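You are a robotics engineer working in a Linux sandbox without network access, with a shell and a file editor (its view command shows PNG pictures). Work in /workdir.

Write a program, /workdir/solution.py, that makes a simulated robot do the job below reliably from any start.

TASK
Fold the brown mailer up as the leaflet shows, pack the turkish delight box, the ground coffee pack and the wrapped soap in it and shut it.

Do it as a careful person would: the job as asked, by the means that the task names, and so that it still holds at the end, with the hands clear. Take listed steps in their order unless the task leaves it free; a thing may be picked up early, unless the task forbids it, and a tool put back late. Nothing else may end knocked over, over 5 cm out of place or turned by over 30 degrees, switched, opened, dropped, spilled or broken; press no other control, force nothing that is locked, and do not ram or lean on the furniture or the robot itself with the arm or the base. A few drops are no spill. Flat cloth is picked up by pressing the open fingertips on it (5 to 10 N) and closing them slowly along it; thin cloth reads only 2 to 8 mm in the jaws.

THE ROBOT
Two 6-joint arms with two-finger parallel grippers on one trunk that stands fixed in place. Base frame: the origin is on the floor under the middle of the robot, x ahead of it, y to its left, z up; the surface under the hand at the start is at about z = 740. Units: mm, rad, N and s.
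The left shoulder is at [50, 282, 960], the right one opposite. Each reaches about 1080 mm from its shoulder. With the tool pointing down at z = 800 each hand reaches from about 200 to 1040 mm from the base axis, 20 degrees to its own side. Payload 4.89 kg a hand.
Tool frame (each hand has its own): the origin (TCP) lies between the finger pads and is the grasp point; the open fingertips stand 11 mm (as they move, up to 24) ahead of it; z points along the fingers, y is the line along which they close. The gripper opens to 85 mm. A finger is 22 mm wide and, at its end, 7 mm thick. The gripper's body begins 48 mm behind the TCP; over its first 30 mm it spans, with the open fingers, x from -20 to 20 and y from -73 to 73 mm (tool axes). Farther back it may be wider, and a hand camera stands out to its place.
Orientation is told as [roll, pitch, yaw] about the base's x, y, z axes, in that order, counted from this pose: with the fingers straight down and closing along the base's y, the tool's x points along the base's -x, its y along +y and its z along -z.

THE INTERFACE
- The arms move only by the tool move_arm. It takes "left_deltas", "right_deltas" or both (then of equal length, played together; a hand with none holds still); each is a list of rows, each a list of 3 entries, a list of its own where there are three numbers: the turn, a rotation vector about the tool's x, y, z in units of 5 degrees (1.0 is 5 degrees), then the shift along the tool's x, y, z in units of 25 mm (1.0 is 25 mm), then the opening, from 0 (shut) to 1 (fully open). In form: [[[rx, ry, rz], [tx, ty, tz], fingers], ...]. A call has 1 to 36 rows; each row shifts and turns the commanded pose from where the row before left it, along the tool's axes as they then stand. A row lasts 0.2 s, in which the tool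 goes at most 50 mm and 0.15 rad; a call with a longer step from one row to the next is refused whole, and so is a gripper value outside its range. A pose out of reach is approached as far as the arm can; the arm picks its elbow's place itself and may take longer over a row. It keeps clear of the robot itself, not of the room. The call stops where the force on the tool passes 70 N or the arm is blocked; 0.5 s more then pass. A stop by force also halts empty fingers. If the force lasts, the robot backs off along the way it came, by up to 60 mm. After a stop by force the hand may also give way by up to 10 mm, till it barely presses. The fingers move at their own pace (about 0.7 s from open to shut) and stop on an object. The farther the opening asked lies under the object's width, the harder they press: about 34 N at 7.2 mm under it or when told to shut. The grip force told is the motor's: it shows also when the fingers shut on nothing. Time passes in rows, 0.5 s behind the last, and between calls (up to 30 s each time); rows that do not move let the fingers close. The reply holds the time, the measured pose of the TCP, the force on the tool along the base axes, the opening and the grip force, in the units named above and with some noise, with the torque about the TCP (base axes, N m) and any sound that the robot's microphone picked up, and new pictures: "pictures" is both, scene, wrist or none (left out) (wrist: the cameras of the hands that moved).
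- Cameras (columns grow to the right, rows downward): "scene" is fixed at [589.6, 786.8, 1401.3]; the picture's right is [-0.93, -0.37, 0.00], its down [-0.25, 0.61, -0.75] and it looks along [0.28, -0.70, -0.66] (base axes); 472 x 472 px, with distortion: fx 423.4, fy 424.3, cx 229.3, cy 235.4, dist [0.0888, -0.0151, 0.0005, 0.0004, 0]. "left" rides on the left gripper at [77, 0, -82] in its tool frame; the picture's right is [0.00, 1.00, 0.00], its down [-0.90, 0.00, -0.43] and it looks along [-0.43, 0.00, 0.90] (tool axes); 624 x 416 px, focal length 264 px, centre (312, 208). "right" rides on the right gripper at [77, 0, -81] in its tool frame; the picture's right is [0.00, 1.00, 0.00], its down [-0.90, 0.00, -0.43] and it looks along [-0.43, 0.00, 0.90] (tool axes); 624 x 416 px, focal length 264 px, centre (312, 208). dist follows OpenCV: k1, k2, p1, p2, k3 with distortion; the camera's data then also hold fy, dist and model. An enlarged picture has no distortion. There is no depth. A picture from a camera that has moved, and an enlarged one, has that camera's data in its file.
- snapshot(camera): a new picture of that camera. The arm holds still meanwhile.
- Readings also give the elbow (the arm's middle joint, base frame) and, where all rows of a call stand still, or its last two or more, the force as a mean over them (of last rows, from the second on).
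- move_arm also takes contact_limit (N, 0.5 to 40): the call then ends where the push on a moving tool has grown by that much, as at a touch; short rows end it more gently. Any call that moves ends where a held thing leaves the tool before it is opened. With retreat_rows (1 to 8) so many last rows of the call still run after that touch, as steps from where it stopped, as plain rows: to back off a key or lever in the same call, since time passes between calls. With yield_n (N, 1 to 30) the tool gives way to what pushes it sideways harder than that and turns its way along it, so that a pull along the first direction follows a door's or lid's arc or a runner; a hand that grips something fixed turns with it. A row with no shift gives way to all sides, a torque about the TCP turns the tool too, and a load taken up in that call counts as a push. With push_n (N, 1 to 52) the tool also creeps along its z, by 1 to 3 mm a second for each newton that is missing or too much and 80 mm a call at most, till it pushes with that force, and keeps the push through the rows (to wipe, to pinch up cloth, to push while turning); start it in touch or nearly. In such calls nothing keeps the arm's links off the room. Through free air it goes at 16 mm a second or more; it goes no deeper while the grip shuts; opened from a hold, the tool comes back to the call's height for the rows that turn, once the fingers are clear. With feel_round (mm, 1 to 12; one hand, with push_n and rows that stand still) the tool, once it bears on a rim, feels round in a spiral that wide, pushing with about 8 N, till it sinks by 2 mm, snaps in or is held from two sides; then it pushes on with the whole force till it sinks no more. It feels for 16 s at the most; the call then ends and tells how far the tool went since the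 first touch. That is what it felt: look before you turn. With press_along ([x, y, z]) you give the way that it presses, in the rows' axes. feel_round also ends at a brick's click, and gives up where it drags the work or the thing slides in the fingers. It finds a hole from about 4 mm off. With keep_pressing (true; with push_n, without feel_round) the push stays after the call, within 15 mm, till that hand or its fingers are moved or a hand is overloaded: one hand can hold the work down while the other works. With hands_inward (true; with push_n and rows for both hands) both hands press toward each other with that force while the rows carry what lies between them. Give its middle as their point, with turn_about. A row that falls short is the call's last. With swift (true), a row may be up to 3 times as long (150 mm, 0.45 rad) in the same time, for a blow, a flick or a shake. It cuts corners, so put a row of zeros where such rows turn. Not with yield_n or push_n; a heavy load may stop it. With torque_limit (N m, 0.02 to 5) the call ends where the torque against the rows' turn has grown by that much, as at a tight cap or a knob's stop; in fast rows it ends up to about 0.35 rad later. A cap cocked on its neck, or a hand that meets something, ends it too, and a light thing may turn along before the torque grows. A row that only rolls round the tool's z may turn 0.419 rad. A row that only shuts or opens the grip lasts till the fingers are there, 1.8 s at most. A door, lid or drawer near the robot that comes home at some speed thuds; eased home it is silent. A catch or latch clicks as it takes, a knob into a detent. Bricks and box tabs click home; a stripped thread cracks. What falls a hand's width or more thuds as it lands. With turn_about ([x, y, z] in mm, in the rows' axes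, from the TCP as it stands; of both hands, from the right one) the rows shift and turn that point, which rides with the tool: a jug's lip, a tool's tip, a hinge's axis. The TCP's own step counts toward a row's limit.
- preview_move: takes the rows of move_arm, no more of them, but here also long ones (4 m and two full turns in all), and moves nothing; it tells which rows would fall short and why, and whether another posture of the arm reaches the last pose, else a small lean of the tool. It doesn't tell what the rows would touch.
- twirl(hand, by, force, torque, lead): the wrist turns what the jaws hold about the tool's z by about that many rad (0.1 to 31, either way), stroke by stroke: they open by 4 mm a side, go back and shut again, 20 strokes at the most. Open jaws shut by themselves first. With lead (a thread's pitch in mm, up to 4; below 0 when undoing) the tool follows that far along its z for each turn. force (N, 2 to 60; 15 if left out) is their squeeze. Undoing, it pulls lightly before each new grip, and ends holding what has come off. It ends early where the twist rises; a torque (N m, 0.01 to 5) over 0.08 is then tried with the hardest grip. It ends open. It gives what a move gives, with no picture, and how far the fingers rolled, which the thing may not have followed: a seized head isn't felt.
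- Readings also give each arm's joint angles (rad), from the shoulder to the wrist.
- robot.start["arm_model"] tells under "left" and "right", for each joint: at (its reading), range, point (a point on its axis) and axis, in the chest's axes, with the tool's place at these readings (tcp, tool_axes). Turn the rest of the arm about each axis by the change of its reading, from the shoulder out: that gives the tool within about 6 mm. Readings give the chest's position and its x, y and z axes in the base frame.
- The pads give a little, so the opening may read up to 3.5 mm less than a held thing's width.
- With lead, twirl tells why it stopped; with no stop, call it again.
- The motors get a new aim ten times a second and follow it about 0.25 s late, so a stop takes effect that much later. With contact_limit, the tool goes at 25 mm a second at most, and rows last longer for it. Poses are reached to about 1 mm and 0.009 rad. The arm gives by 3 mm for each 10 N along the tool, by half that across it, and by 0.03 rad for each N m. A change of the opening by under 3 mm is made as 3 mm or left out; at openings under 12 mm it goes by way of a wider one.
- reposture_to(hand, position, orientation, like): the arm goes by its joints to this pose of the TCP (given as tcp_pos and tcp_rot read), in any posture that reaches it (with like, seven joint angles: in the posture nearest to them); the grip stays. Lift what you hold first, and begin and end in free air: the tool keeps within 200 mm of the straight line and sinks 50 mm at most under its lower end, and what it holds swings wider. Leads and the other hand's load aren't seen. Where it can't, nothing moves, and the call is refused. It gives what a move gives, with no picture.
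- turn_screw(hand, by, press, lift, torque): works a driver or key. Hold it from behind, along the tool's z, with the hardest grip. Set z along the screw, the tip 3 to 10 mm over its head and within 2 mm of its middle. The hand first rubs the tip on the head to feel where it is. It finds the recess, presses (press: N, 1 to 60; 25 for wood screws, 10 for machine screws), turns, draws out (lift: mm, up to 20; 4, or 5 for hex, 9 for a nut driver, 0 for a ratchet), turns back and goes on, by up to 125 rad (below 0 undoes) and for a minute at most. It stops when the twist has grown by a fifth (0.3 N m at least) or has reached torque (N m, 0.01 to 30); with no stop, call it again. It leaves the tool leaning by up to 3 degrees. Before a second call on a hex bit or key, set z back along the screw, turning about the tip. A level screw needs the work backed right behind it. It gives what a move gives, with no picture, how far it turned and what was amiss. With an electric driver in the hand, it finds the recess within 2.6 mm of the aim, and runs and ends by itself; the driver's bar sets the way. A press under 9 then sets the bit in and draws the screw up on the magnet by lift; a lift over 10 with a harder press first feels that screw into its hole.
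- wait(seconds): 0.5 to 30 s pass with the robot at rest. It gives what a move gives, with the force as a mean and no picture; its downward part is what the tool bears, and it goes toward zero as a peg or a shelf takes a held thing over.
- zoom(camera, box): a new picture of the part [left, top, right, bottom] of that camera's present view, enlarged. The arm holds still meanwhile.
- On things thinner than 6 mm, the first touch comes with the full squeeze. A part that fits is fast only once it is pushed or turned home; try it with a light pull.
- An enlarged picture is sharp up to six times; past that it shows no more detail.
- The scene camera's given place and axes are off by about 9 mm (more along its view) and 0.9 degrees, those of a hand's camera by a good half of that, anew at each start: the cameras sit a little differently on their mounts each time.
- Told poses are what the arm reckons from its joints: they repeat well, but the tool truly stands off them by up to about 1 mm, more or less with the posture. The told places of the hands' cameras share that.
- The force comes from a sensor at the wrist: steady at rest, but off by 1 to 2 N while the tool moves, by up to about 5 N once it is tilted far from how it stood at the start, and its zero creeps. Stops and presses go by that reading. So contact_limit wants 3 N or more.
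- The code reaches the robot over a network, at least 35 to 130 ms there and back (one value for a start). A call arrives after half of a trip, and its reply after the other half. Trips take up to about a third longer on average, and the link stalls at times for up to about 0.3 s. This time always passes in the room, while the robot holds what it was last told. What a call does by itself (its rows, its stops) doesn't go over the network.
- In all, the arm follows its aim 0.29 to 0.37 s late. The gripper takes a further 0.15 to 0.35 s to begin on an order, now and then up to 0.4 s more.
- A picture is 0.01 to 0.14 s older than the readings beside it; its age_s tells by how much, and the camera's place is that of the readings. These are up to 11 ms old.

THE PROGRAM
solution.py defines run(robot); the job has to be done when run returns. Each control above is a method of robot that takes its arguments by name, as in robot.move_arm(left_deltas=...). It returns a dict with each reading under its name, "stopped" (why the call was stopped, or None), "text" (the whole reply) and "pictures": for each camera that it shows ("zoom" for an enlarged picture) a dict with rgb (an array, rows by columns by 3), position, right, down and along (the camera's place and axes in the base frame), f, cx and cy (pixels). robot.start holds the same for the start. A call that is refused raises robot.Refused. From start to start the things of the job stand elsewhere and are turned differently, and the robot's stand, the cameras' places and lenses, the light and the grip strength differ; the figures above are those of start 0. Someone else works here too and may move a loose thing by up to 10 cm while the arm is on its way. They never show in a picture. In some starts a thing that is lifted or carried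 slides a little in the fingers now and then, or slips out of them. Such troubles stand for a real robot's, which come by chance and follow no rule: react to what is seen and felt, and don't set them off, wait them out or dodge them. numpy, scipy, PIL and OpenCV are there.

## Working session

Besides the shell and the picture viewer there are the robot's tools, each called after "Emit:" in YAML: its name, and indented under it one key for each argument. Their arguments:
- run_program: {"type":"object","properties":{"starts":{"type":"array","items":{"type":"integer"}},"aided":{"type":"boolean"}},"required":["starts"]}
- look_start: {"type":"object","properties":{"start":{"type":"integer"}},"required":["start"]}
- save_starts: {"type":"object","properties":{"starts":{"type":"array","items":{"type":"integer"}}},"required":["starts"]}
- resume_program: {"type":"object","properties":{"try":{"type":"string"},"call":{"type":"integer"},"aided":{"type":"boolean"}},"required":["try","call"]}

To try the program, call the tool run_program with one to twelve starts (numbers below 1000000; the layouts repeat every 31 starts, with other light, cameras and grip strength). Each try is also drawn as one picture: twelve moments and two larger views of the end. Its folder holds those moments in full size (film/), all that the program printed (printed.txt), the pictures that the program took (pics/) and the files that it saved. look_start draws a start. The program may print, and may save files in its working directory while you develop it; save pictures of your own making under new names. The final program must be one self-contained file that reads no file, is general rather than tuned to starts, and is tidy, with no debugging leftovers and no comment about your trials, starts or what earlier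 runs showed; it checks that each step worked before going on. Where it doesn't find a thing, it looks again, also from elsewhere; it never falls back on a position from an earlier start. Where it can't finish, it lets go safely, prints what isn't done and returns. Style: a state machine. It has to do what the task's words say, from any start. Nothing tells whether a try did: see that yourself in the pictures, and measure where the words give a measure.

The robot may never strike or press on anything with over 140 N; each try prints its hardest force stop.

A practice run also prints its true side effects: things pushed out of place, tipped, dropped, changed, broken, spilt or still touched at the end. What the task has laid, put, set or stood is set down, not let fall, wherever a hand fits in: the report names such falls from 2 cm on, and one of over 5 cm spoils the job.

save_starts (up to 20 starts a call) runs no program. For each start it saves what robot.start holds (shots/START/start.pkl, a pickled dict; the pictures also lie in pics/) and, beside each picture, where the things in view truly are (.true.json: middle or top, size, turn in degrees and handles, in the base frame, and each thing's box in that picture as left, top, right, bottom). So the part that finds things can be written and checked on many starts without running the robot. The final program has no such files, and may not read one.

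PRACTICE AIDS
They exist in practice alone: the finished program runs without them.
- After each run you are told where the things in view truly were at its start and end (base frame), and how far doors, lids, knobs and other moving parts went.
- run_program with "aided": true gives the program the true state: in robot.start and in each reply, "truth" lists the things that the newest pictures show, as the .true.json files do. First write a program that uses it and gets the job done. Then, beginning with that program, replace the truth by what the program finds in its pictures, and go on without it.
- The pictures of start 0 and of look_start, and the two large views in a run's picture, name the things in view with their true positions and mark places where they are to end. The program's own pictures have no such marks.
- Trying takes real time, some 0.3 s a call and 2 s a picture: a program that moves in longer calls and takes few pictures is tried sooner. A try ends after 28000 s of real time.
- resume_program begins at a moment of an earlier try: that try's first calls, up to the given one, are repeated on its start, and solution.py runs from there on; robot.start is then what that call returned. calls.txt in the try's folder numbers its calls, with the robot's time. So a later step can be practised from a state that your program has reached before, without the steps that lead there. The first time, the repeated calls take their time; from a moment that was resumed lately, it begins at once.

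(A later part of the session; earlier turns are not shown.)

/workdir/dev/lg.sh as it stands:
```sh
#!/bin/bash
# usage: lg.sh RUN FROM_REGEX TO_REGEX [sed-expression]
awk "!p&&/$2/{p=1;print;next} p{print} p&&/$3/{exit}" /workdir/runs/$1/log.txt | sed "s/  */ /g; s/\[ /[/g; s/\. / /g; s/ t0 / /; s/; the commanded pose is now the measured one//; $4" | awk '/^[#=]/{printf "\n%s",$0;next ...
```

```bash
cd /workdir; W=200 dev/lg.sh 021_start4 '^== stand_back' '^== roll' 's/ [LR]OW=[0-9]*//g; s/(6[0-9,.-]*)//' | grep -E "flatten|push_ear|push_back|push_front"; grep -h "push_ear" -A1 runs/021_start20/log.txt | grep -o "BW=[0-9]*" | tr '\n' ' '
```

```text
#69 t85 push_back_wall l:[187.6 124.7 30 ] e[0.3 0.7 -0.5] F[2.1 1.2 -0.4] w0.0 |  BW=27
#71 t89 push_back_wall l:[31.2 4.6 39.5] e[0.7 -0.3 1.7] F[2 -0 5.1] w0.0 |  BW=136
#73 t93 flatten l:[25.7 4.5 26.2] e[3.5 0.7 15.2] F[2.1 1.5 34.3] w0.0 |  BW=151 LBE=-32 RBE=-32
#75 t96 flatten l:[22.1 4.5 16.5] e[-0 0.7 9.5] F[-3.8 2.2 23.6] w0.0 |  BW=162 LBE=-76 RBE=-76
#77 t98 flatten l:[30.8 4.8 37.6] e[0.3 -0 -0.2] F[1.5 0.6 0.2] w0.0 |  BW=138 LBE=-36 RBE=-36
#79 t101 push_back_wall l:[73.9 207 120.9] e[0 0.3 0.2] F[1.6 0.6 0.3] w0.0 |  BW=93 LBE=-36
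#96 t126 push_front_wall r:[-25.4 -14.6 43.4] e[0.9 -0.5 2.4] F[-4.1 1.2 1.2] w0.0 |  BW=90 FW=135 LBE=-36
#98 t129 flatten r:[-14.6 -14.3 29.7] e[0.7 0 18.7] F[-8.9 -4.4 29.7] w0.0 |  BW=90 FW=152 LBE=-36 LFE=-37 RBE=-36 RFE=-37
#100 t133 flatten r:[-11 -14.5 21.1] e[4.3 -0.1 14.1] F[1.4 -1.4 21.1] w0.0 |  BW=90 FW=162 LBE=-36 LFE=-76 RBE=-36 RFE=-76
#102 t134 flatten r:[-25.6 -15.1 41.5] e[0.7 -1.1 0.5] F[-2 0.3 0.2] w0.0 |  BW=90 FW=136 LBE=-36 LFE=-38 RFE=-38
#104 t137 push_front_wall r:[-85.2 -29 101.1] e[0.7 -1.5 -0.7] F[-0.7 0.2 -0.2] w0.0 |  FW=92 LBE=-36 LFE=-38 RFE=-38 | TEXT stopped in row 3 (left hand): the held thing left the tool
#129 t163 push_ear l:[-132.4 128.5 27.2] e[-0.7 -0.3 -0.8] F[1 1.1 -0.5] w0.0 |  BW=87 FW=90 LFE=-38 RBE=-36 RFE=-38
#131 t166 push_ear l:[-39.5 62.5 28.5] e[-1 -0.3 0.5] F[1.4 0.5 -1 ] w0.0 |  BW=86 FW=90 LBE=-36 LFE=164 RFE=-38
#133 t168 push_ear l:[-42.4 114.2 171.5] e[-1.2 0.6 0.2] F[-0.3 0.4 -0.4] w0.0 |  BW=86 FW=90 LFE=85 RBE=-36 RFE=-38
#136 t171 push_ear l:[131.6 128.9 19.6] e[-0.4 -1.1 -0.4] F[2.3 1.2 -0.6] w0.0 |  BW=85 FW=90 LBE=-36 RBE=-36 RFE=-38
#138 t175 push_ear l:[37.7 56.9 20.3] e[-1.1 -1 0.3] F[1.2 1.7 -1.1] w0.0 |  BW=81 FW=90 LBE=159 LFE=85 RFE=-38
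#140 t177 push_ear l:[-16 185.6 107.2] e[-0.5 0.2 -0.4] F[1.7 1 -1.2] w0.0 |  BW=81 FW=90 LBE=83 LFE=85 RFE=-38
#161 t200 push_ear r:[-133.1 -129.7 28 ] e[-1.5 -0.9 0 ] F[-1.1 0.4 0.3] w0.0 |  BW=81 FW=90 LBE=83 LFE=85 RFE=-38
#163 t204 push_ear r:[-39.4 -63.3 28.3] e[-1 -0.5 0.3] F[1 -0.8 -0.1] w0.0 |  BW=82 FW=90 LBE=83 LFE=85 RBE=-35 RFE=162
#165 t206 push_ear r:[-42.7 -114.4 171.1] e[-1.5 -0.9 -0.1] F[-0.1 0.5 -0.6] w0.0 |  BW=82 FW=90 LBE=83 LFE=85 RFE=84
#168 t209 push_ear r:[131.3 -131.6 20.3] e[-0.7 -1.6 0.3] F[-1.4 -0.1 -0.3] w0.0 |  BW=82 FW=90 LBE=83 LFE=85 RBE=-35
#170 t213 push_ear r:[38 -59.3 20.3] e[-0.7 -1.5 0.3] F[-2 0.2 -0.4] w0.0 |  BW=79 FW=90 LBE=83 LFE=85 RBE=157 RFE=84
#172 t214 push_ear r:[-17.1 -186 107.6] e[-1.6 -0.6 0.1] F[-1 0.8 -0.4] w0.0 |  BW=79 FW=90 LBE=83 LFE=85 RFE=84
BW=87 BW=86 BW=86 BW=86 BW=82 BW=82 BW=82 BW=82 BW=82 BW=82 BW=81 BW=80 
```

```bash
cd /workdir; ls; ls src dev; wc -l src/*
```

```text
__pycache__
dev
m.png
m_left.png
m_right.png
m_scene.png
pics
runs
shots
solution.py
src
start0
dev:
aid.py
d_job_old.py
ed.py
f.sh
harness.py
lg.sh
lib0.py
lib1.py
mk.sh
mont.py
r15.py
r16.py
r17.py
r18.py
r19.py
r20.py
r_all.py
rep.py
res.sh
s.py
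s1.py
t0.py
t1.py
top.py
v.py

src:
a_geom.py
b_arms.py
c1_model.py
c2_view.py
c3_find.py
d_job.py
e_states.py
  117 src/a_geom.py
  129 src/b_arms.py
  107 src/c1_model.py
   57 src/c2_view.py
  120 src/c3_find.py
  257 src/d_job.py
  342 src/e_states.py
 1129 total
```

```bash
cd /workdir; cat src/a_geom.py src/b_arms.py
```

```text
import re
from collections import namedtuple
from enum import Enum

import cv2
import numpy as np
from scipy import ndimage
from scipy.optimize import minimize
from scipy.spatial.transform import Rotation

TABLE = 740.0
LEFT, RIGHT = 1, -1
HAND = {LEFT: "left", RIGHT: "right"}
DOWN = np.diag([-1.0, 1.0, -1.0])


# ---------------------------------------------------------------- geometry

def vec(*values):
    return np.array(values, float)


def sin(degrees):
    return np.sin(np.radians(degrees))


def cos(degrees):
    return np.cos(np.radians(degrees))


def about(axis, degrees):
    return cv2.Rodrigues(np.radians(degrees) * vec(*axis))[0]


def rx(degrees):
    return about((1, 0, 0), degrees)


def ry(degrees):
    return about((0, 1, 0), degrees)


def rz(degrees):
    return about((0, 0, 1), degrees)


def tool(yaw=0, back=0, left=0):
    """Tool axes: fingers down, turned by yaw, leaned to the back (+x), then to the left (+y)."""
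    return rx(-left) @ ry(back) @ rz(yaw) @ DOWN


def ramp(value, knots, levels):
    return float(np.interp(value, knots, levels))


def tip_ahead(width):
    """How far the fingertips stand ahead of the TCP at this opening."""
    return np.sqrt(57.5 ** 2 - (37 - (85 - width) / 2) ** 2) - 33


class Way(namedtuple("Way", "tip axes width rows", defaults=(None, None, None))):
    """A waypoint: the middle between the fingertips, the tool's axes and the opening."""

    def shifted(self, *offset):
        return self._replace(tip=self.tip + vec(*offset), rows=None)

    def backed(self, distance):
        return self.shifted(*(-distance * self.axes[:, 2]))

    def opened(self, width, rows=None):
        return self._replace(width=width, rows=rows)

    def turned(self, turn, pivot):
        return Way(pivot + turn @ (self.tip - pivot), turn @ self.axes, self.width)


def touching(point, normal, axes, width=0):
    """The waypoint at which the shut fingertips just touch a face at this point."""
    corner = vec(11, 7 + width / 2, 0) * np.clip(-axes.T @ normal / 0.15, -1, 1)
    return Way(point - axes @ corner, axes, width)


class Frame(namedtuple("Frame", "x y yaw")):
    """A frame on the table. The mailer's has x towards the lid and y along the front wall."""

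    @property
    def origin(self):
        return vec(self.x, self.y, TABLE)

    def point(self, *local):
        return self.origin + rz(self.yaw) @ vec(*local)

    def points(self, local):
        return self.origin + local @ rz(self.yaw).T

    def local(self, point):
        return (point - self.origin) @ rz(self.yaw)

    def child(self, x, y, yaw=0):
        return Frame(*self.point(x, y, 0)[:2], self.yaw + yaw)

    def near(self, other, distance, turn):
        return np.linalg.norm(self.origin - other.origin) < distance and abs(self.yaw - other.yaw) < turn

    def way(self, way):
        return way._replace(tip=self.point(*way.tip), axes=rz(self.yaw) @ way.axes)

    def local_way(self, way):
        return Way(self.local(way.tip), rz(-self.yaw) @ way.axes, way.width)


ROOM = Frame(0.0, 0.0, 0.0)


class Trouble(Exception):
    """A step did not work."""


# ---------------------------------------------------------------- arms

Hold = namedtuple("Hold", "name least")


class Arms:
    """Moves the fingertips of both hands along waypoints."""

    def __init__(self, robot):
        self.robot = robot
        self.reply = robot.start
        self.aim = {}
        for side in HAND:
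            self.aim[side] = self.measured(side, 0 if self.grip(side) > 5 else min(85, self.width(side)))
        self.held = {}
        self.heard = ""

    def reading(self, side, name):
        return self.reply[f"{HAND[side]}_{name}"]

    def width(self, side):
        return self.reading(side, "grip_width")

    def grip(self, side):
        return self.reading(side, "finger_force")

    def force(self, side):
        return vec(*self.reading(side, "wrist_force"))

    def measured(self, side, width=None):
        width = self.aim[side].width if width is None else width
        axes = Rotation.from_euler("xyz", self.reading(side, "tcp_rot")).as_matrix() @ DOWN
        return Way(vec(*self.reading(side, "tcp_pos")) + axes[:, 2] * tip_ahead(width), axes, width)

    def where(self, side, frame=ROOM):
        return frame.local_way(self.aim[side])

    @staticmethod
    def spread(start, ways, step):
        """One waypoint for each row of a move."""
        rows = []
        for way in ways:
            turn = Rotation.from_matrix(start.axes.T @ way.axes).as_rotvec()
            shift = way.tip - start.tip
            count = way.rows or int(np.ceil(max(1, np.linalg.norm(shift) / step - 0.01, np.linalg.norm(turn) / 0.14,
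                                                abs(way.width - start.width) / 30)))
            for share in np.arange(1, count + 1) / count:
                rows.append(Way(start.tip + share * shift, start.axes @ Rotation.from_rotvec(share * turn).as_matrix(),
                                start.width + share * (way.width - start.width)))
            start = way
        return rows

    @staticmethod
    def deltas(start, rows):
        out = []
        for row in rows:
            turn = Rotation.from_matrix(start.axes.T @ row.axes).as_rotvec()
            shift = row.tip - row.axes[:, 2] * tip_ahead(row.width) - start.tip + start.axes[:, 2] * tip_ahead(start.width)
            out.append([(np.degrees(turn) / 5).tolist(), (start.axes.T @ shift / 25).tolist(), float(np.clip(row.width / 85, 0, 1))])
            start = row
        return out

    def go(self, frame, paths, step=44, **options):
        """Runs the paths {side: waypoints} together. Tells whether a touch ended them."""
        rows = {side: self.spread(self.aim[side], [frame.way(way) for way in ways], step) for side, ways in paths.items()}
        count = max(map(len, rows.values()))
        rows = {side: path + path[-1:] * (count - len(path)) for side, path in rows.items()}
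        done = 0
        while done < count:
            chunk = {side: path[done:done + 36] for side, path in rows.items()}
            deltas = {f"{HAND[side]}_deltas": self.deltas(self.aim[side], path) for side, path in chunk.items()}
            self.reply = self.robot.move_arm(**deltas, **options)
            self.heard += self.reply["text"]
            self.aim.update({side: path[-1] for side, path in chunk.items()})
            why, short = self.reply["stopped"], "out of reach" in self.reply["text"]
            found = re.search(r"stopped in row (\d+)", why or "")
            row = int(found.group(1)) if found else 36
            if why or short:
                for side in HAND if why else chunk:
                    self.aim[side] = self.measured(side, chunk[side][:row][-1].width if side in chunk else None)
            self.check_holds()
            done += row
            if why and "held thing left" in why:
                if done >= count:
                    self.go(ROOM, {side: [ROOM.local_way(path[-1])] for side, path in rows.items()})
            elif why and "contact_limit" in options:
                return True
            elif why or short:
                raise Trouble(why or "a pose is out of reach")
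        return False

    def settle(self, frame, paths):
        """A move that ends in free air, where the reckoned pose is pulled towards the measured one."""
        self.go(frame, {side: ways + ways[-1:] for side, ways in paths.items()})
        for side in paths:
            self.aim[side] = self.spread(self.measured(side), [self.aim[side]._replace(rows=3)], 1)[0]

    def take(self, side, name, least, most):
        """Notes that a hand holds a thing, if the jaws stand at its width."""
        if not (least <= self.width(side) <= most and self.grip(side) > 3):
            raise Trouble(f"the {HAND[side]} hand missed the {name}")
        self.held[side] = Hold(name, least)

    def holds(self, side, name):
        return side in self.held and self.held[side].name == name

    def check_holds(self):
        for side, hold in list(self.held.items()):
            if self.width(side) < hold.least or self.grip(side) < 3:
                del self.held[side]
                raise Trouble(f"the {hold.name} slipped out of the {HAND[side]} hand")

    def press(self, side, force):
        """Presses straight down with the fingertips and keeps pressing, with no sideways strain."""
        options = dict(push_n=force, keep_pressing=True, press_along=(self.aim[side].axes.T @ vec(0, 0, -1)).tolist())
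        self.go(ROOM, {side: [self.where(side)._replace(rows=6)]}, **options)
        strain = self.force(side) * vec(1, 1, 0)
        if np.linalg.norm(strain) > 0.15 * force:
            eased = self.where(side).shifted(*(0.3 * strain))
            self.go(ROOM, {side: [eased._replace(rows=2), eased._replace(rows=2)]}, **options)
        if self.force(side)[2] < 0.6 * force:
            raise Trouble("the fingertips do not bear on the card")

    def unpress(self, side, height=35):
        lifted = self.where(side).shifted(0, 0, height)
        self.go(ROOM, {side: [lifted._replace(rows=3), lifted]})
        self.aim[side] = self.measured(side)
```

```bash
cd /workdir; cat src/d_job.py
```

```text
# ---------------------------------------------------------------- the moves, in the mailer's frame

FRONT, BACK = -1, 1
EAR = {FRONT: "front ear", BACK: "back ear"}
LID_HINGE = vec(61.5, 0, 64.5)
FLAT_GRIP = Way(vec(-95, -15, 1.5), ry(-90) @ tool(90, 0, -35), 0)
FLAT_READY = Way(vec(-170, -130, 150), tool(45, -30, -15), 40)
Berth = namedtuple("Berth", "x y roll pitch")
BERTHS = {DELIGHT: Berth(4, 50, 15, 0), COFFEE: Berth(28, -30, -8, -3), SOAP: Berth(-21, -29, -5, 7)}


def parked(side):
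    return Way(vec(-50, 200 * side, 175), tool(0, -10, 25 * side), 85)


def lookout(side):
    return Way(vec(-38, 70 * side, 225), tool(0, -10, 12 * side), 85)


def wall_grip(side):
    return Way(vec(-61.5, 42 * side, 27), tool(-90 * side, 0, 28 * side), 0)


def wing_grip(side, wing, lid):
    grip = Way(LID_HINGE + vec(0, 122 * side, 70), tool(-90 * side, 0, 30 * side), 0)
    return grip.turned(rz(wing * side), LID_HINGE + vec(0, 87.3 * side, 0)).turned(ry(-lid), LID_HINGE)


def wall_push(end, angle, radius, y, axes):
    """The fingertips on the outer face of the front or the back wall."""
    along, normal = vec(end * cos(angle), 0, sin(angle)), vec(end * sin(angle), 0, -cos(angle))
    return touching(vec(end * 61.5, y, 1.5) + radius * along + 1.5 * normal, normal, axes)


def inner_face(side, outer, inner):
    """The point that is pushed on the inner wall, by the directions of the outer and the inner wall."""
    top = min(outer + 90, inner)
    y, z = (vec(98.2, 1.5) + 63.2 * vec(cos(outer), sin(outer)) + 6.6 * vec(cos(top), sin(top))
            + 46 * vec(cos(inner), sin(inner)) + 1.5 * vec(sin(inner), -cos(inner)))
    return vec(0, y * side, z)


def straddle(lid, tuck, on_lid, on_tuck, wider=0):
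    """One fingertip on the lid and one on the tuck flap, so far from the crease between them."""
    back = LID_HINGE + ry(-lid) @ vec(1.5, -5, 118.9 - on_lid)
    front = LID_HINGE + ry(-lid) @ (vec(0, -5, 118.9) + ry(-tuck) @ vec(1.5, 0, on_tuck))
    turn = ry(np.degrees(np.arctan2(front[2] - back[2], back[0] - front[0])))
    return Way((back + front) / 2 + turn @ vec(wider / 2, 9, 5), turn @ tool(90, 0, -32), np.linalg.norm(back - front) + wider)


class Moves:
    """What the hands do to the mailer, which stands in the frame `box`."""

    def __init__(self, robot):
        self.arms = Arms(robot)
        self.box = None

    def go(self, paths, **options):
        return self.arms.go(self.box, paths, **options)

    def settle(self, paths):
        self.arms.settle(self.box, paths)

    def here(self, side):
        return self.arms.where(side, self.box)

    def park(self, *sides):
        paths = {side: [parked(side)] for side in sides if np.linalg.norm(self.here(side).tip - parked(side).tip) > 12}
        if paths:
            self.settle(paths)

    def pinch(self, side, name, way, opening):
        """Takes a panel between the pads, and the mailer lines up with them."""
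        ready = way.opened(opening)
        self.settle({side: [ready.backed(75), ready.backed(45)]})
        if self.go({side: [ready]}, step=5, contact_limit=12):
            raise Trouble(f"the fingers met something on their way to the {name}")
        self.go({side: [way.opened(8, 4), way.opened(0), way.opened(0, 2)]})
        self.arms.take(side, name, 1.2, 5)

    def let_go(self, side):
        if self.arms.held.pop(side, None):
            way = self.here(side).opened(36, 2)
            self.go({side: [way, way.opened(36).backed(60), way.shifted(0, 110 * side, 110)]})
        self.park(side)

    def drag(self, goal):
        """Slides the blank with two fingertips, which slip: it lags a little, and turns only as it travels."""
        down = Way(vec(15, 0, -2), tool(0, -10), 85)
        travel = np.linalg.norm(goal.origin - self.box.origin)
        turn = np.clip(goal.yaw - self.box.yaw, -0.14 * travel, 0.14 * travel)
        shift = self.box.local(goal.point(*FLAT_GRIP.tip)) - FLAT_GRIP.turned(rz(turn), down.tip).tip
        end = down.turned(rz(2.4 * turn), down.tip).shifted(*(shift * (1.17 + 5 / np.linalg.norm(shift))))
        self.go({LEFT: [down.shifted(0, 0, 35), down.shifted(0, 0, 10), down._replace(rows=2)]})
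        self.go({LEFT: [end._replace(rows=int(np.linalg.norm(shift) / 9) + 2), end.shifted(0, 0, 12), end.shifted(0, 0, 22), end.shifted(0, 0, 60)]})
        self.box = self.box.child(*shift[:2], turn)

    def slide(self, side, goal):
        """Brings the held mailer to another place."""
        if not self.box.near(goal, 6, 1.5):
            grip, self.box = self.here(side), goal
            self.go({side: [grip]}, step=12)

    def bend_back_wall(self):
        """Lifts the base by the front wall while the left hand pins the back wall down."""
        def swing(angles):
            self.go({RIGHT: [grip.turned(ry(angle), vec(61.5, 0, 1.5)) for angle in angles]})
        grip = self.here(RIGHT)
        pin = touching(vec(108, 55, 3), vec(0, 0, 1), tool(-90, 18, 10))
        self.go({LEFT: [pin.shifted(0, 0, 80), pin.shifted(0, 0, 8), pin.shifted(0, 0, -3.5)._replace(rows=3)]})
        swing([*range(7, 85, 7), *range(77, 34, -7)])
        self.go({LEFT: [pin.shifted(0, 0, 25), pin.shifted(0, 170, 60)]})
        swing(range(28, -1, -7))

    def flatten(self, side, end, y, axes):
        """Presses a wall over as far as it goes, so that it springs back to upright."""
        low = wall_push(end, 160, 54, y, axes)
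        for height in (11, 7, 3):
            low = low._replace(tip=vec(*low.tip[:2], height))
            self.go({side: [low._replace(rows=4), low._replace(rows=10)]})
            if self.box.local(self.arms.measured(side).tip)[2] < 22:
                break
        self.go({side: [wall_push(end, 140, 56, y, axes)._replace(rows=3)]})

    def push_back_wall(self):
        def arc(angle, radius=120, y=118):
            axes = tool(0, ramp(angle, (30, 90), (-15, 8)), ramp(y, (10, 118), (8, ramp(angle, (90, 135), (60, 30)))))
            return wall_push(BACK, angle, radius, y, axes)
        inward = [arc(135, 120, 60), arc(138, 105, 10), arc(140, 56, 10)]
        self.go({LEFT: [Way(vec(30, 215, 140), arc(17).axes, 0), arc(17).shifted(-30, 50, 50), arc(17).shifted(-10, 45, 0), arc(17)]})
        self.go({LEFT: [arc(angle) for angle in range(27, 136, 9)] + inward})
        self.flatten(LEFT, BACK, 10, inward[-1].axes)
        self.go({LEFT: inward[1::-1] + [arc(angle) for angle in range(135, 89, -15)] + [arc(90).shifted(0, 90, 0)]})

    def hold_side_down(self):
        way = touching(vec(8, 196, 4), vec(0, 0, 1), tool(-90, 0, 20))._replace(width=70)
        self.go({LEFT: [way.shifted(0, 0, 70), way.shifted(0, 0, 12), way._replace(rows=2)]})
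        self.arms.press(LEFT, 32)

    def bend_front_wall(self):
        grip = self.here(RIGHT)
        swing = [grip.turned(ry(angle), vec(-61.5, 0, 1.5)) for angle in [*range(8, 105, 8), *range(96, 55, -8)]]
        self.go({RIGHT: swing})
        del self.arms.held[RIGHT]
        self.go({RIGHT: [swing[-1].opened(30, 2), swing[-1].opened(30).backed(55)]})

    def push_front_wall(self):
        def arc(angle):
            return wall_push(FRONT, angle, ramp(angle, (90, 140), (48, 56)), -25, tool(90, ramp(angle, (60, 140), (-60, -16)), -22))
        self.go({RIGHT: [arc(25).backed(30), arc(35)] + [arc(angle) for angle in range(50, 141, 10)]})
        self.flatten(RIGHT, FRONT, -25, arc(140).axes)
        self.go({RIGHT: [arc(angle) for angle in range(125, 79, -15)] + [arc(80).shifted(-10, 0, 60)]})

    def push_ear(self, side, end):
        def arc(angle):
            along, normal = vec(-end * sin(angle), side * cos(angle), 0), vec(end * cos(angle), side * sin(angle), 0)
            if end == BACK:
                height, axes = 20, tool(0, ramp(angle, (20, 70), (0, -14)), 53 * side)
            else:
                height, axes = 28, tool(0, ramp(angle, (90, 160), (-15, -4)), side * ramp(angle, (90, 160), (25, 10)))
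            way = touching(vec(end * 61.5, 95 * side, 0) + 41 * along + 1.5 * normal, normal, axes)
            return way._replace(tip=vec(*way.tip[:2], height))
        start = arc(0).shifted(58 * end, -6 * side, 0)
        self.go({side: [start.backed(85), start]})
        self.go({side: [arc(angle) for angle in range(0, 166, 15)] + [arc(165)._replace(rows=2)]})
        self.go({side: [arc(150).backed(5), arc(140).backed(40), arc(135).backed(150)]})

    def press_back_ear(self, side):
        """Presses on the ear's top edge, which draws the back wall upright."""
        way = touching(vec(30, 97 * side, 57), vec(0, 0, 1), tool(-90 * side, -15))
        self.go({side: [way.shifted(-30, 20 * side, 70), way.shifted(0, 0, 22)]})
        self.go({side: [way.shifted(0, 0, -4)]}, step=4, contact_limit=7)
        self.go({side: [way.shifted(0, 0, 25), way.shifted(-40, 70 * side, 70)]})

    def curl_side(self, side):
        """The other hand tips the mailer so that a finger gets under the side, lifts it and curls it over the ears."""
        def curl(outer, inner, lean, width, pad):
            axes = tool(0, -15, lean * side)
            return Way(inner_face(side, outer, inner) + side * axes[:, 1] * (width / 2 + pad), axes, width)
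        grip = self.here(-side)
        tilted = [grip.turned(rx(angle * side), vec(0, -99 * side, 0)) for angle in (7, 14)]
        under = Way(vec(0, 205 * side, 36), tool(0, -15, 50 * side), 0)
        self.go({-side: tilted, side: [under.shifted(0, 60 * side, 60), under.shifted(0, 45 * side, 4)]})
        self.go({side: [under]})
        self.go({-side: [tilted[0], grip], side: [curl(26, 26, 50, 0, 7)]})
        self.go({side: [curl(40, 40, 48, 0, 7), curl(60, 60, 45, 0, 7), curl(78, 80, 42, 0, 7), curl(90, 105, 40, 20, 7),
                        curl(90, 130, 36, 50, 7), curl(90, 155, 32, 64, 4), curl(90, 172, 30, 62, 0)]}, step=20)

    def lock_side(self, side):
        """Squeezes the inner wall to the outer one. The inner finger rises, so that the tabs ride over the floor."""
        def clamp(inner):
            lean = ramp(inner, (195, 243, 270), (30, -6, 2))
            axes, point = tool(0, -15, lean * side), inner_face(side, 90, inner)
            point[2] = max(point[2], ramp(inner, (243, 270), (24, 26)))
            width = (100 - abs(point[1])) / cos(lean)
            return Way(point + side * axes[:, 1] * width / 2, axes, width, 2)
        for angles in ((185, 200, 215, 225, 235, 243), (250, 257), (263, 270)):
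            self.go({side: [clamp(inner) for inner in angles]})

    def seat_side(self, side):
        """While the fingers hold the two walls together, the palm presses on their top till the tabs are in their slots."""
        over = Way(vec(38, 95 * side, 36), tool(0, -45), 15)
        self.go({side: [over]}, step=10)
        self.go({side: [over.opened(8, 2), over.opened(8, 2)]})
        thickness = self.arms.width(side)
        if thickness < 13:
            self.go({side: [over.opened(8).shifted(0, 0, -34)]}, step=2, contact_limit=30)
        free = self.here(side).shifted(0, 0, 5).opened(30)
        self.go({side: [free._replace(rows=3), free.backed(40), free.backed(60).shifted(0, 0, 50), free.shifted(-60, 90 * side, 110)]})
        if not 6 < thickness < 13:
            raise Trouble(f"the {HAND[side]} inner wall does not lie against the outer one")

    def push_tuck(self):
        def arc(angle):
            turn = ry(3 - angle)
            point = LID_HINGE + ry(3) @ vec(0, -68, 118.9) + turn @ vec(1.5, 0, 44)
            return touching(point, turn @ vec(1, 0, 0), tool(0, ramp(angle, (0, 120), (8, -12)), 20))
        start = arc(0).shifted(25, 0, 0)
        self.go({LEFT: [Way(vec(0, 150, 280), start.axes, 0), start.shifted(0, 0, 55), start]})
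        self.go({LEFT: [arc(angle) for angle in range(0, 121, 12)], RIGHT: [wing_grip(RIGHT, 8, -3)]})
        self.go({LEFT: [arc(angle) for angle in range(105, 59, -15)] + [arc(60).shifted(-10, 0, 35), arc(60).shifted(-10, 190, 35)]})

    def enter_wings(self, wings):
        """Both hands turn the wings in, from these angles, and tip the lid till the wings are between the side walls."""
        self.go({side: [wing_grip(side, angle, -3) for angle in np.linspace(wings[side], 96, 13)] for side in HAND})
        self.go({side: [wing_grip(side, 96, angle) for angle in range(0, 46, 5)] for side in HAND})

    def leave_wing(self, side):
        last = wing_grip(side, 88, 45)
        del self.arms.held[side]
        self.go({side: [last, last.opened(24, 2), last.opened(24).backed(55), Way(vec(-80, 190 * side, 170), tool(0, -30, 15 * side), 24)]})

    def take_lid(self):
        """The right hand takes the lid over, so that it cannot spring back and draw the wings out."""
        first = straddle(43, 62, 22, 37, 20)
        self.leave_wing(RIGHT)
        self.settle({RIGHT: [first.shifted(-10, -130, 45), first.shifted(0, 0, 35), first.shifted(0, 0, 14)]})
        self.go({RIGHT: [first, straddle(44, 66, 22, 37)]}, step=10)
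        self.leave_wing(LEFT)

    def press_lid(self):
        """With the left hand behind the box, the right bends the tuck flap in and brings the lid down."""
        def push(lid, slope, width):
            back = LID_HINGE + ry(-lid) @ vec(1.5, -5, 71)
            return Way(back + ry(slope) @ vec(-width / 2, 9, 5), ry(slope) @ tool(90, 0, -32), width)
        stop = Way(vec(72.5, 15, 36), tool(0, 28, 20), 85)
        self.go({LEFT: [Way(vec(50, 200, 90), stop.axes, 85), stop.shifted(14, 150, 10), stop.shifted(12, 0, 3), stop]})
        for path in ([straddle(47, 75, 24, 37), straddle(54, 80, 32, 36)],
                     [straddle(54, 95, 42, 34), straddle(54, 105, 46, 33), straddle(54, 118, 48, 32)],
                     [straddle(62, 117, 48, 32), straddle(70, 108, 48, 32)],
                     [push(70, -12, 62), push(71, -5, 75), push(74, 2, 75), push(93, 2, 75)]):
            if self.go({RIGHT: path}, step=5, contact_limit=18):
                break
        end = self.here(RIGHT)
        self.go({RIGHT: [end.shifted(-5, 0, 50), end.shifted(0, -150, 120)],
                 LEFT: [stop.shifted(12, 0, 5), stop.shifted(14, 150, 10), Way(vec(50, 200, 90), stop.axes, 85)]})
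```

```bash
cd /workdir; cat src/e_states.py
```

```text
# ---------------------------------------------------------------- the job

class State(Enum):
    SURVEY = "finding the mailer and the goods"
    RAISE_BACK = "creasing the back wall"
    STAND_BACK = "standing the back wall up"
    STAND_FRONT = "standing the front wall up"
    FOLD_EARS = "folding the ears in"
    ROLL_SIDES = "rolling the side walls over the ears"
    PACK = "packing the goods"
    CREASE_TUCK = "creasing the tuck flap"
    SHUT = "shutting the lid"
    DONE = "nothing"


class Job(Moves):
    """Each state does one step, checks it and names the next state. A step that fails is tried again."""

    TRIES = 4
    SEEN = 0.09

    def __init__(self, robot):
        super().__init__(robot)
        self.robot = robot
        self.mounts = {side: np.zeros(6) for side in HAND}
        self.white = self.table = self.tray = None
        self.folds = {}
        self.locked, self.packed = [], []
        self.carried = None

    def run(self, state=State.SURVEY):
        failures = 0
        while state is not State.DONE:
            try:
                state, failures = getattr(self, state.name.lower())(), 0
            except (Trouble, self.robot.Refused) as trouble:
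                failures += 1
                print(f"Trouble in {state.value}: {trouble}")
                self.withdraw()
                if failures == self.TRIES:
                    steps = list(State)
                    print("Not done:", "; ".join(step.value for step in steps[steps.index(state):-1]))
                    return
        print("The mailer is folded, packed and shut.")

    # ---- looking

    def view(self, side, frame=None, way=None):
        if way is not None:
            self.arms.settle(frame, {side: [way]})
        return View(self.robot.snapshot(camera=HAND[side])["pictures"][HAND[side]], self.mounts[side])

    def sight(self, view, unsure):
        for reach, turn in ((12, 5), (130, 40)):
            sighting = find_mailer(view, self.box, self.folds, unsure, reach, turn)
            if sighting.score > self.SEEN:
                return sighting
        return None

    def look(self, side, unsure=()):
        """Finds the mailer anew, and measures the creases that are unsure."""
        spot = lookout(side)
        for way in (spot, spot, spot.shifted(-40, 40 * side, 90), spot):
            sighting = self.sight(self.view(side, self.box, way), dict(unsure))
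            if sighting:
                stayed = sighting.frame.near(self.box, 40, 15)
                self.box, self.folds = sighting.frame, sighting.folds
                if stayed:
                    return
        raise Trouble("the mailer is not to be seen")

    def check(self, name, least):
        if self.folds[name] < least:
            raise Trouble(f"the crease {name} stands at only {self.folds[name]:.0f} degrees")

    def floor_at(self, point):
        """The height of what a good lies on at this point, or None off the table and in the box."""
        x, y, _ = self.table.local(point)
        if not 0 < x < 450 or np.abs(self.box.local(point)[:2] / (70, 105)).max() < 1 or abs(y - self.tray.y) > 400:
            return None
        return TRAY_FLOOR if np.abs(self.tray.local(point)[:2]).max() < TRAY_HALF else 0

    def good_in(self, view, good):
        score, frame = find_good(view, self.white, good, self.floor_at)
        return frame._replace(yaw=(frame.yaw + 70) % 180 - 70) if score > self.SEEN else None

    # ---- places and holds

    def spot(self, depth, clearance, least):
        """A place so deep on the table and so far to the left of the tray."""
        tray_edge = self.table.local(self.tray.origin)[1] + TRAY_HALF * (cos(self.tray.yaw) + abs(sin(self.tray.yaw)))
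        return self.table.child(depth, max(tray_edge + clearance, least))

    def folding_spot(self):
        return self.spot(62, 245, 235)

    def packing_spot(self):
        return self.spot(66, 165, 130)

    def hold(self, side, name, grip, opening):
        """Takes the mailer by the front wall and sees that the grip sits right."""
        self.pinch(side, name, grip, opening)
        self.look(-side)
        if np.linalg.norm(self.here(side).tip - grip.tip) > 12:
            raise Trouble(f"the grip on the {name} is askew")

    def hold_blank(self):
        """Slides the flat front wall over the table's edge, where the right hand can take it."""
        if self.arms.holds(RIGHT, "blank"):
            return
        spot = self.folding_spot()
        self.arms.go(spot, {RIGHT: [parked(RIGHT).shifted(-60, -90, 30)]})
        for _ in range(7):
            self.look(LEFT)
            x, y, _ = spot.local(self.box.point(*FLAT_GRIP.tip)) - FLAT_GRIP.tip
            if -13 < x < 4 and -30 < y < 50 and -15 < self.box.yaw - spot.yaw < 28:
                self.go({RIGHT: [FLAT_READY]})
                self.hold(RIGHT, "blank", FLAT_GRIP, 40)
                return self.slide(RIGHT, spot)
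            self.drag(spot.child(-4, 0 if np.hypot(x, y) > 8 else 60))
        raise Trouble("the blank does not follow the fingers")

    def hold_box(self, side, spot):
        if not self.arms.holds(side, "front wall"):
            self.let_go(-side)
            self.look(side)
            self.hold(side, "front wall", wall_grip(side), 50)
        self.slide(side, spot)

    def place_box(self):
        if not self.box.near(self.packing_spot(), 12, 5):
            self.hold_box(RIGHT, self.packing_spot())
        self.let_go(RIGHT)
        self.park(LEFT)

    def hold_wing(self, side):
        if not self.arms.holds(side, "wing"):
            self.look(side, {"lid": (-14, 30), ("wing", side): (-10, 60)})
            self.go({side: [Way(vec(10, 190 * side, 215), tool(-45 * side, 0, 20 * side), 50)]})
            self.pinch(side, "wing", wing_grip(side, self.folds["wing", side], self.folds["lid"] + self.folds["back"] - 90), 80)

    def withdraw(self):
        """Sets down what is carried, lets go and takes both hands clear."""
        for step, side in ((self.put_back, RIGHT), (self.back_off, RIGHT), (self.back_off, LEFT), (self.park, RIGHT), (self.park, LEFT)):
            try:
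                if self.table:
                    step(side)
            except (Trouble, self.robot.Refused) as trouble:
                print("Trouble in withdrawing:", trouble)

    def put_back(self, side):
        carried, self.carried = self.carried, None
        if carried and self.arms.held.get(side):
            high = TABLE + 115 - self.arms.aim[side].tip[2]
            self.arms.go(ROOM, {side: [self.arms.where(side).shifted(0, 0, high), carried.shifted(0, 0, 105), carried.shifted(0, 0, 20)]})
            self.arms.go(ROOM, {side: [carried]}, step=4, contact_limit=6)

    def back_off(self, side):
        self.arms.held.pop(side, None)
        way = self.here(side)
        if way.tip[2] < 170:
            way = way.opened(min(85, self.arms.width(side) + 12 * (self.arms.width(side) > 1)), 3)
            self.go({side: [way, way.backed(80), way.backed(80).shifted(0, 30 * side, 70)]})
            self.arms.aim[side] = self.arms.measured(side)

    # ---- the states

    def survey(self):
        self.arms.go(ROOM, {RIGHT: [Way(vec(560, -300, 260), tool(), 85)]})
        for y, height in ((260, 280), (420, 340), (60, 340)):
            view = self.view(LEFT, ROOM, Way(vec(630, y, height), tool(0, -5), 85))
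            sighting = find_mailer(view, Frame(770, y, 0), {}, {}, 170, 60)
            if sighting.score > self.SEEN:
                break
        else:
            raise Trouble("the mailer is not to be seen")
        blank = sighting.frame._replace(yaw=0)
        lefts = [self.view(LEFT, blank, lookout(LEFT).turned(rz(yaw), vec(45, 70, 0)).shifted(0, y, rise))
                 for yaw, y, rise in ((55, -60, -30), (0, -40, 0), (-60, -40, 50))]
        self.arms.go(blank, {LEFT: [parked(LEFT).shifted(-30, 40, 60)]})
        rights = [self.view(RIGHT, blank, way) for way in (Way(vec(-50, -130, 235), tool(0, -12, -20), 85), Way(vec(10, -150, 215), tool(55, -12, -18), 85))]
        left, frame, _ = calibrate(lefts, [], sighting.frame)
        right, self.box, score = calibrate(rights, lefts, frame)
        if score < self.SEEN:
            raise Trouble("the views of the blank do not agree")
        self.mounts = {LEFT: left, RIGHT: right}
        self.white = white_balance(rights[0], self.box)
        table = find_table(lefts, self.box)
        if not table:
            raise Trouble("the table's edge is not to be seen")
        for y in (-160, -300, -30):
            self.tray = find_tray(self.view(RIGHT, table, Way(vec(150, y, 250), tool(0, -8), 85)), self.white, table)
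            if self.tray:
                self.table = table
                return State.RAISE_BACK
        raise Trouble("the tray is not to be seen")

    def raise_back(self):
        self.hold_blank()
        self.bend_back_wall()
        self.park(LEFT)
        self.folds["back"] = 30
        self.look(LEFT, {"back": (0, 60)})
        self.check("back", 20)
        return State.STAND_BACK

    def stand_back(self):
        self.hold_blank()
        self.park(LEFT)
        self.push_back_wall()
        self.park(LEFT)
        self.folds.update({"back": 94, (EAR[BACK], LEFT): -37, (EAR[BACK], RIGHT): -37})
        self.look(LEFT, {"back": (40, 110)})
        self.check("back", 85)
        return State.STAND_FRONT

    def stand_front(self):
        flat = self.folds.get("front", 0) < 25
        if flat:
            self.hold_blank()
        else:
            self.look(LEFT, {"front": (25, 110)})
            self.go({RIGHT: [FLAT_READY]})
        self.park(LEFT)
        self.hold_side_down()
        if flat:
            self.bend_front_wall()
            self.folds["front"] = 50
        self.push_front_wall()
        self.arms.unpress(LEFT)
        self.park(LEFT, RIGHT)
        self.folds.update({"front": 92, (EAR[FRONT], LEFT): -37, (EAR[FRONT], RIGHT): -37})
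        self.look(LEFT, {"front": (30, 110), "back": (80, 104)})
        self.park(LEFT)
        self.check("front", 82)
        return State.FOLD_EARS

    def open_ears(self, side):
        return [end for end in EAR if self.folds[EAR[end], side] < 68]

    def fold_ears(self):
        side = LEFT if self.open_ears(LEFT) else RIGHT
        self.hold_box(-side, self.folding_spot())
        for end in self.open_ears(side):
            self.park(side)
            self.push_ear(side, end)
            self.folds[EAR[end], side] = 85
        self.look(side, {"back": (70, 100), **{(name, side): (-45, 105) for name in EAR.values()}})
        if self.open_ears(side):
            raise Trouble(f"an ear on the {HAND[side]} stands out")
        return State.FOLD_EARS if self.open_ears(RIGHT) else State.ROLL_SIDES

    def roll_sides(self):
        side = LEFT if self.locked else RIGHT
        self.hold_box(-side, self.folding_spot())
        if self.folds["back"] < 86:
            self.press_back_ear(side)
        self.park(side)
        self.curl_side(side)
        self.lock_side(side)
        self.seat_side(side)
        self.folds.update({(name, side): 90 for name in ("outer", "top", "inner", *EAR.values())})
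        self.look(side, {"back": (76, 96), ("outer", side): (50, 94)})
        self.check(("outer", side), 85)
        self.locked.append(side)
        return State.PACK if len(self.locked) == 2 else State.ROLL_SIDES

    def pack(self):
        good = GOODS[len(self.packed)]
        self.place_box()
        self.pick(good)
        self.lay(good)
        self.look(RIGHT)
        self.packed.append(good)
        return State.CREASE_TUCK if len(self.packed) == len(GOODS) else State.PACK

    def pick(self, good):
        middle = self.table.local(self.tray.origin)[1]
        for y, height in ((middle, 250), (middle - 120, 290), (middle + 120, 290)):
            lying = self.good_in(self.view(RIGHT, self.table, Way(vec(150, y, height), tool(0, -8), 85)), good)
            if lying:
                break
        else:
            raise Trouble(f"the {good.name} is not to be seen")
        for _ in range(3):
            ready = Way(vec(0, 0, self.floor_at(lying.origin) + 8), tool(0, -15), min(85, good.span + 22))
            before, lying = lying, self.good_in(self.view(RIGHT, lying, ready.opened(85).shifted(0, 0, 60)), good)
            if not lying or lying.near(before, 15, 15):
                break
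        if not lying or not lying.near(before, 15, 15):
            raise Trouble(f"the {good.name} is no longer where it was")
        self.arms.go(lying, {RIGHT: [ready.shifted(0, 0, 25)]})
        if self.arms.go(lying, {RIGHT: [ready]}, step=5, contact_limit=6):
            raise Trouble(f"the fingers met something on their way to the {good.name}")
        grip = ready.opened(good.span - 4)
        self.arms.go(lying, {RIGHT: [grip._replace(rows=2), grip._replace(rows=2)]})
        self.arms.take(RIGHT, good.name, good.span - 2.8, good.span + 3)
        self.carried = self.arms.where(RIGHT)
        self.arms.go(lying, {RIGHT: [grip.shifted(0, 0, 35)]})

    def lay(self, good):
        """Sets a good on the box's floor. It goes in tilted, so that the hand clears the walls."""
        berth = BERTHS[good]
        grip = Way(vec(0, 0, 8), tool(0, -15), good.span - 4)
        corner = (abs(sin(berth.roll)) * good.span + abs(sin(berth.pitch)) * good.depth) / 2
        laid = grip.turned(rx(berth.roll) @ ry(berth.pitch), vec(0, 0, 0)).shifted(berth.x, berth.y, 3 + corner)
        self.go({RIGHT: [Way(vec(-15, -245, 105), grip.axes, grip.width)]})
        self.view(RIGHT)
        self.view(LEFT)
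        self.go({RIGHT: [laid.shifted(-12, -12 * np.sign(berth.y), 85), laid.shifted(0, -3 * np.sign(berth.y), 30), laid.shifted(0, 0, 12)]})
        self.go({RIGHT: [laid.shifted(0, 0, -1)]}, step=4, contact_limit=6)
        self.carried = None
        del self.arms.held[RIGHT]
        free = self.here(RIGHT).opened(good.span + 7)
        self.go({RIGHT: [free._replace(rows=4), free._replace(rows=2), free.backed(30), free.backed(110)]})

    def crease_tuck(self):
        self.place_box()
        self.hold_wing(RIGHT)
        self.push_tuck()
        self.folds.update({"tuck": 60, "lid": 87 - self.folds["back"], ("wing", RIGHT): 8})
        self.look(LEFT, {"tuck": (0, 90)})
        self.check("tuck", 45)
        return State.SHUT

    def shut(self):
        self.hold_wing(RIGHT)
        self.hold_wing(LEFT)
        self.enter_wings({side: self.folds["wing", side] for side in HAND})
        self.take_lid()
        self.press_lid()
        self.park(LEFT, RIGHT)
        self.folds.update({"lid": 90, "tuck": 89, ("wing", LEFT): 89, ("wing", RIGHT): 89})
        self.look(LEFT, {"lid": (10, 94)})
        self.park(LEFT)
        self.check("lid", 86)
        return State.DONE


def run(robot):
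    Job(robot).run()
```

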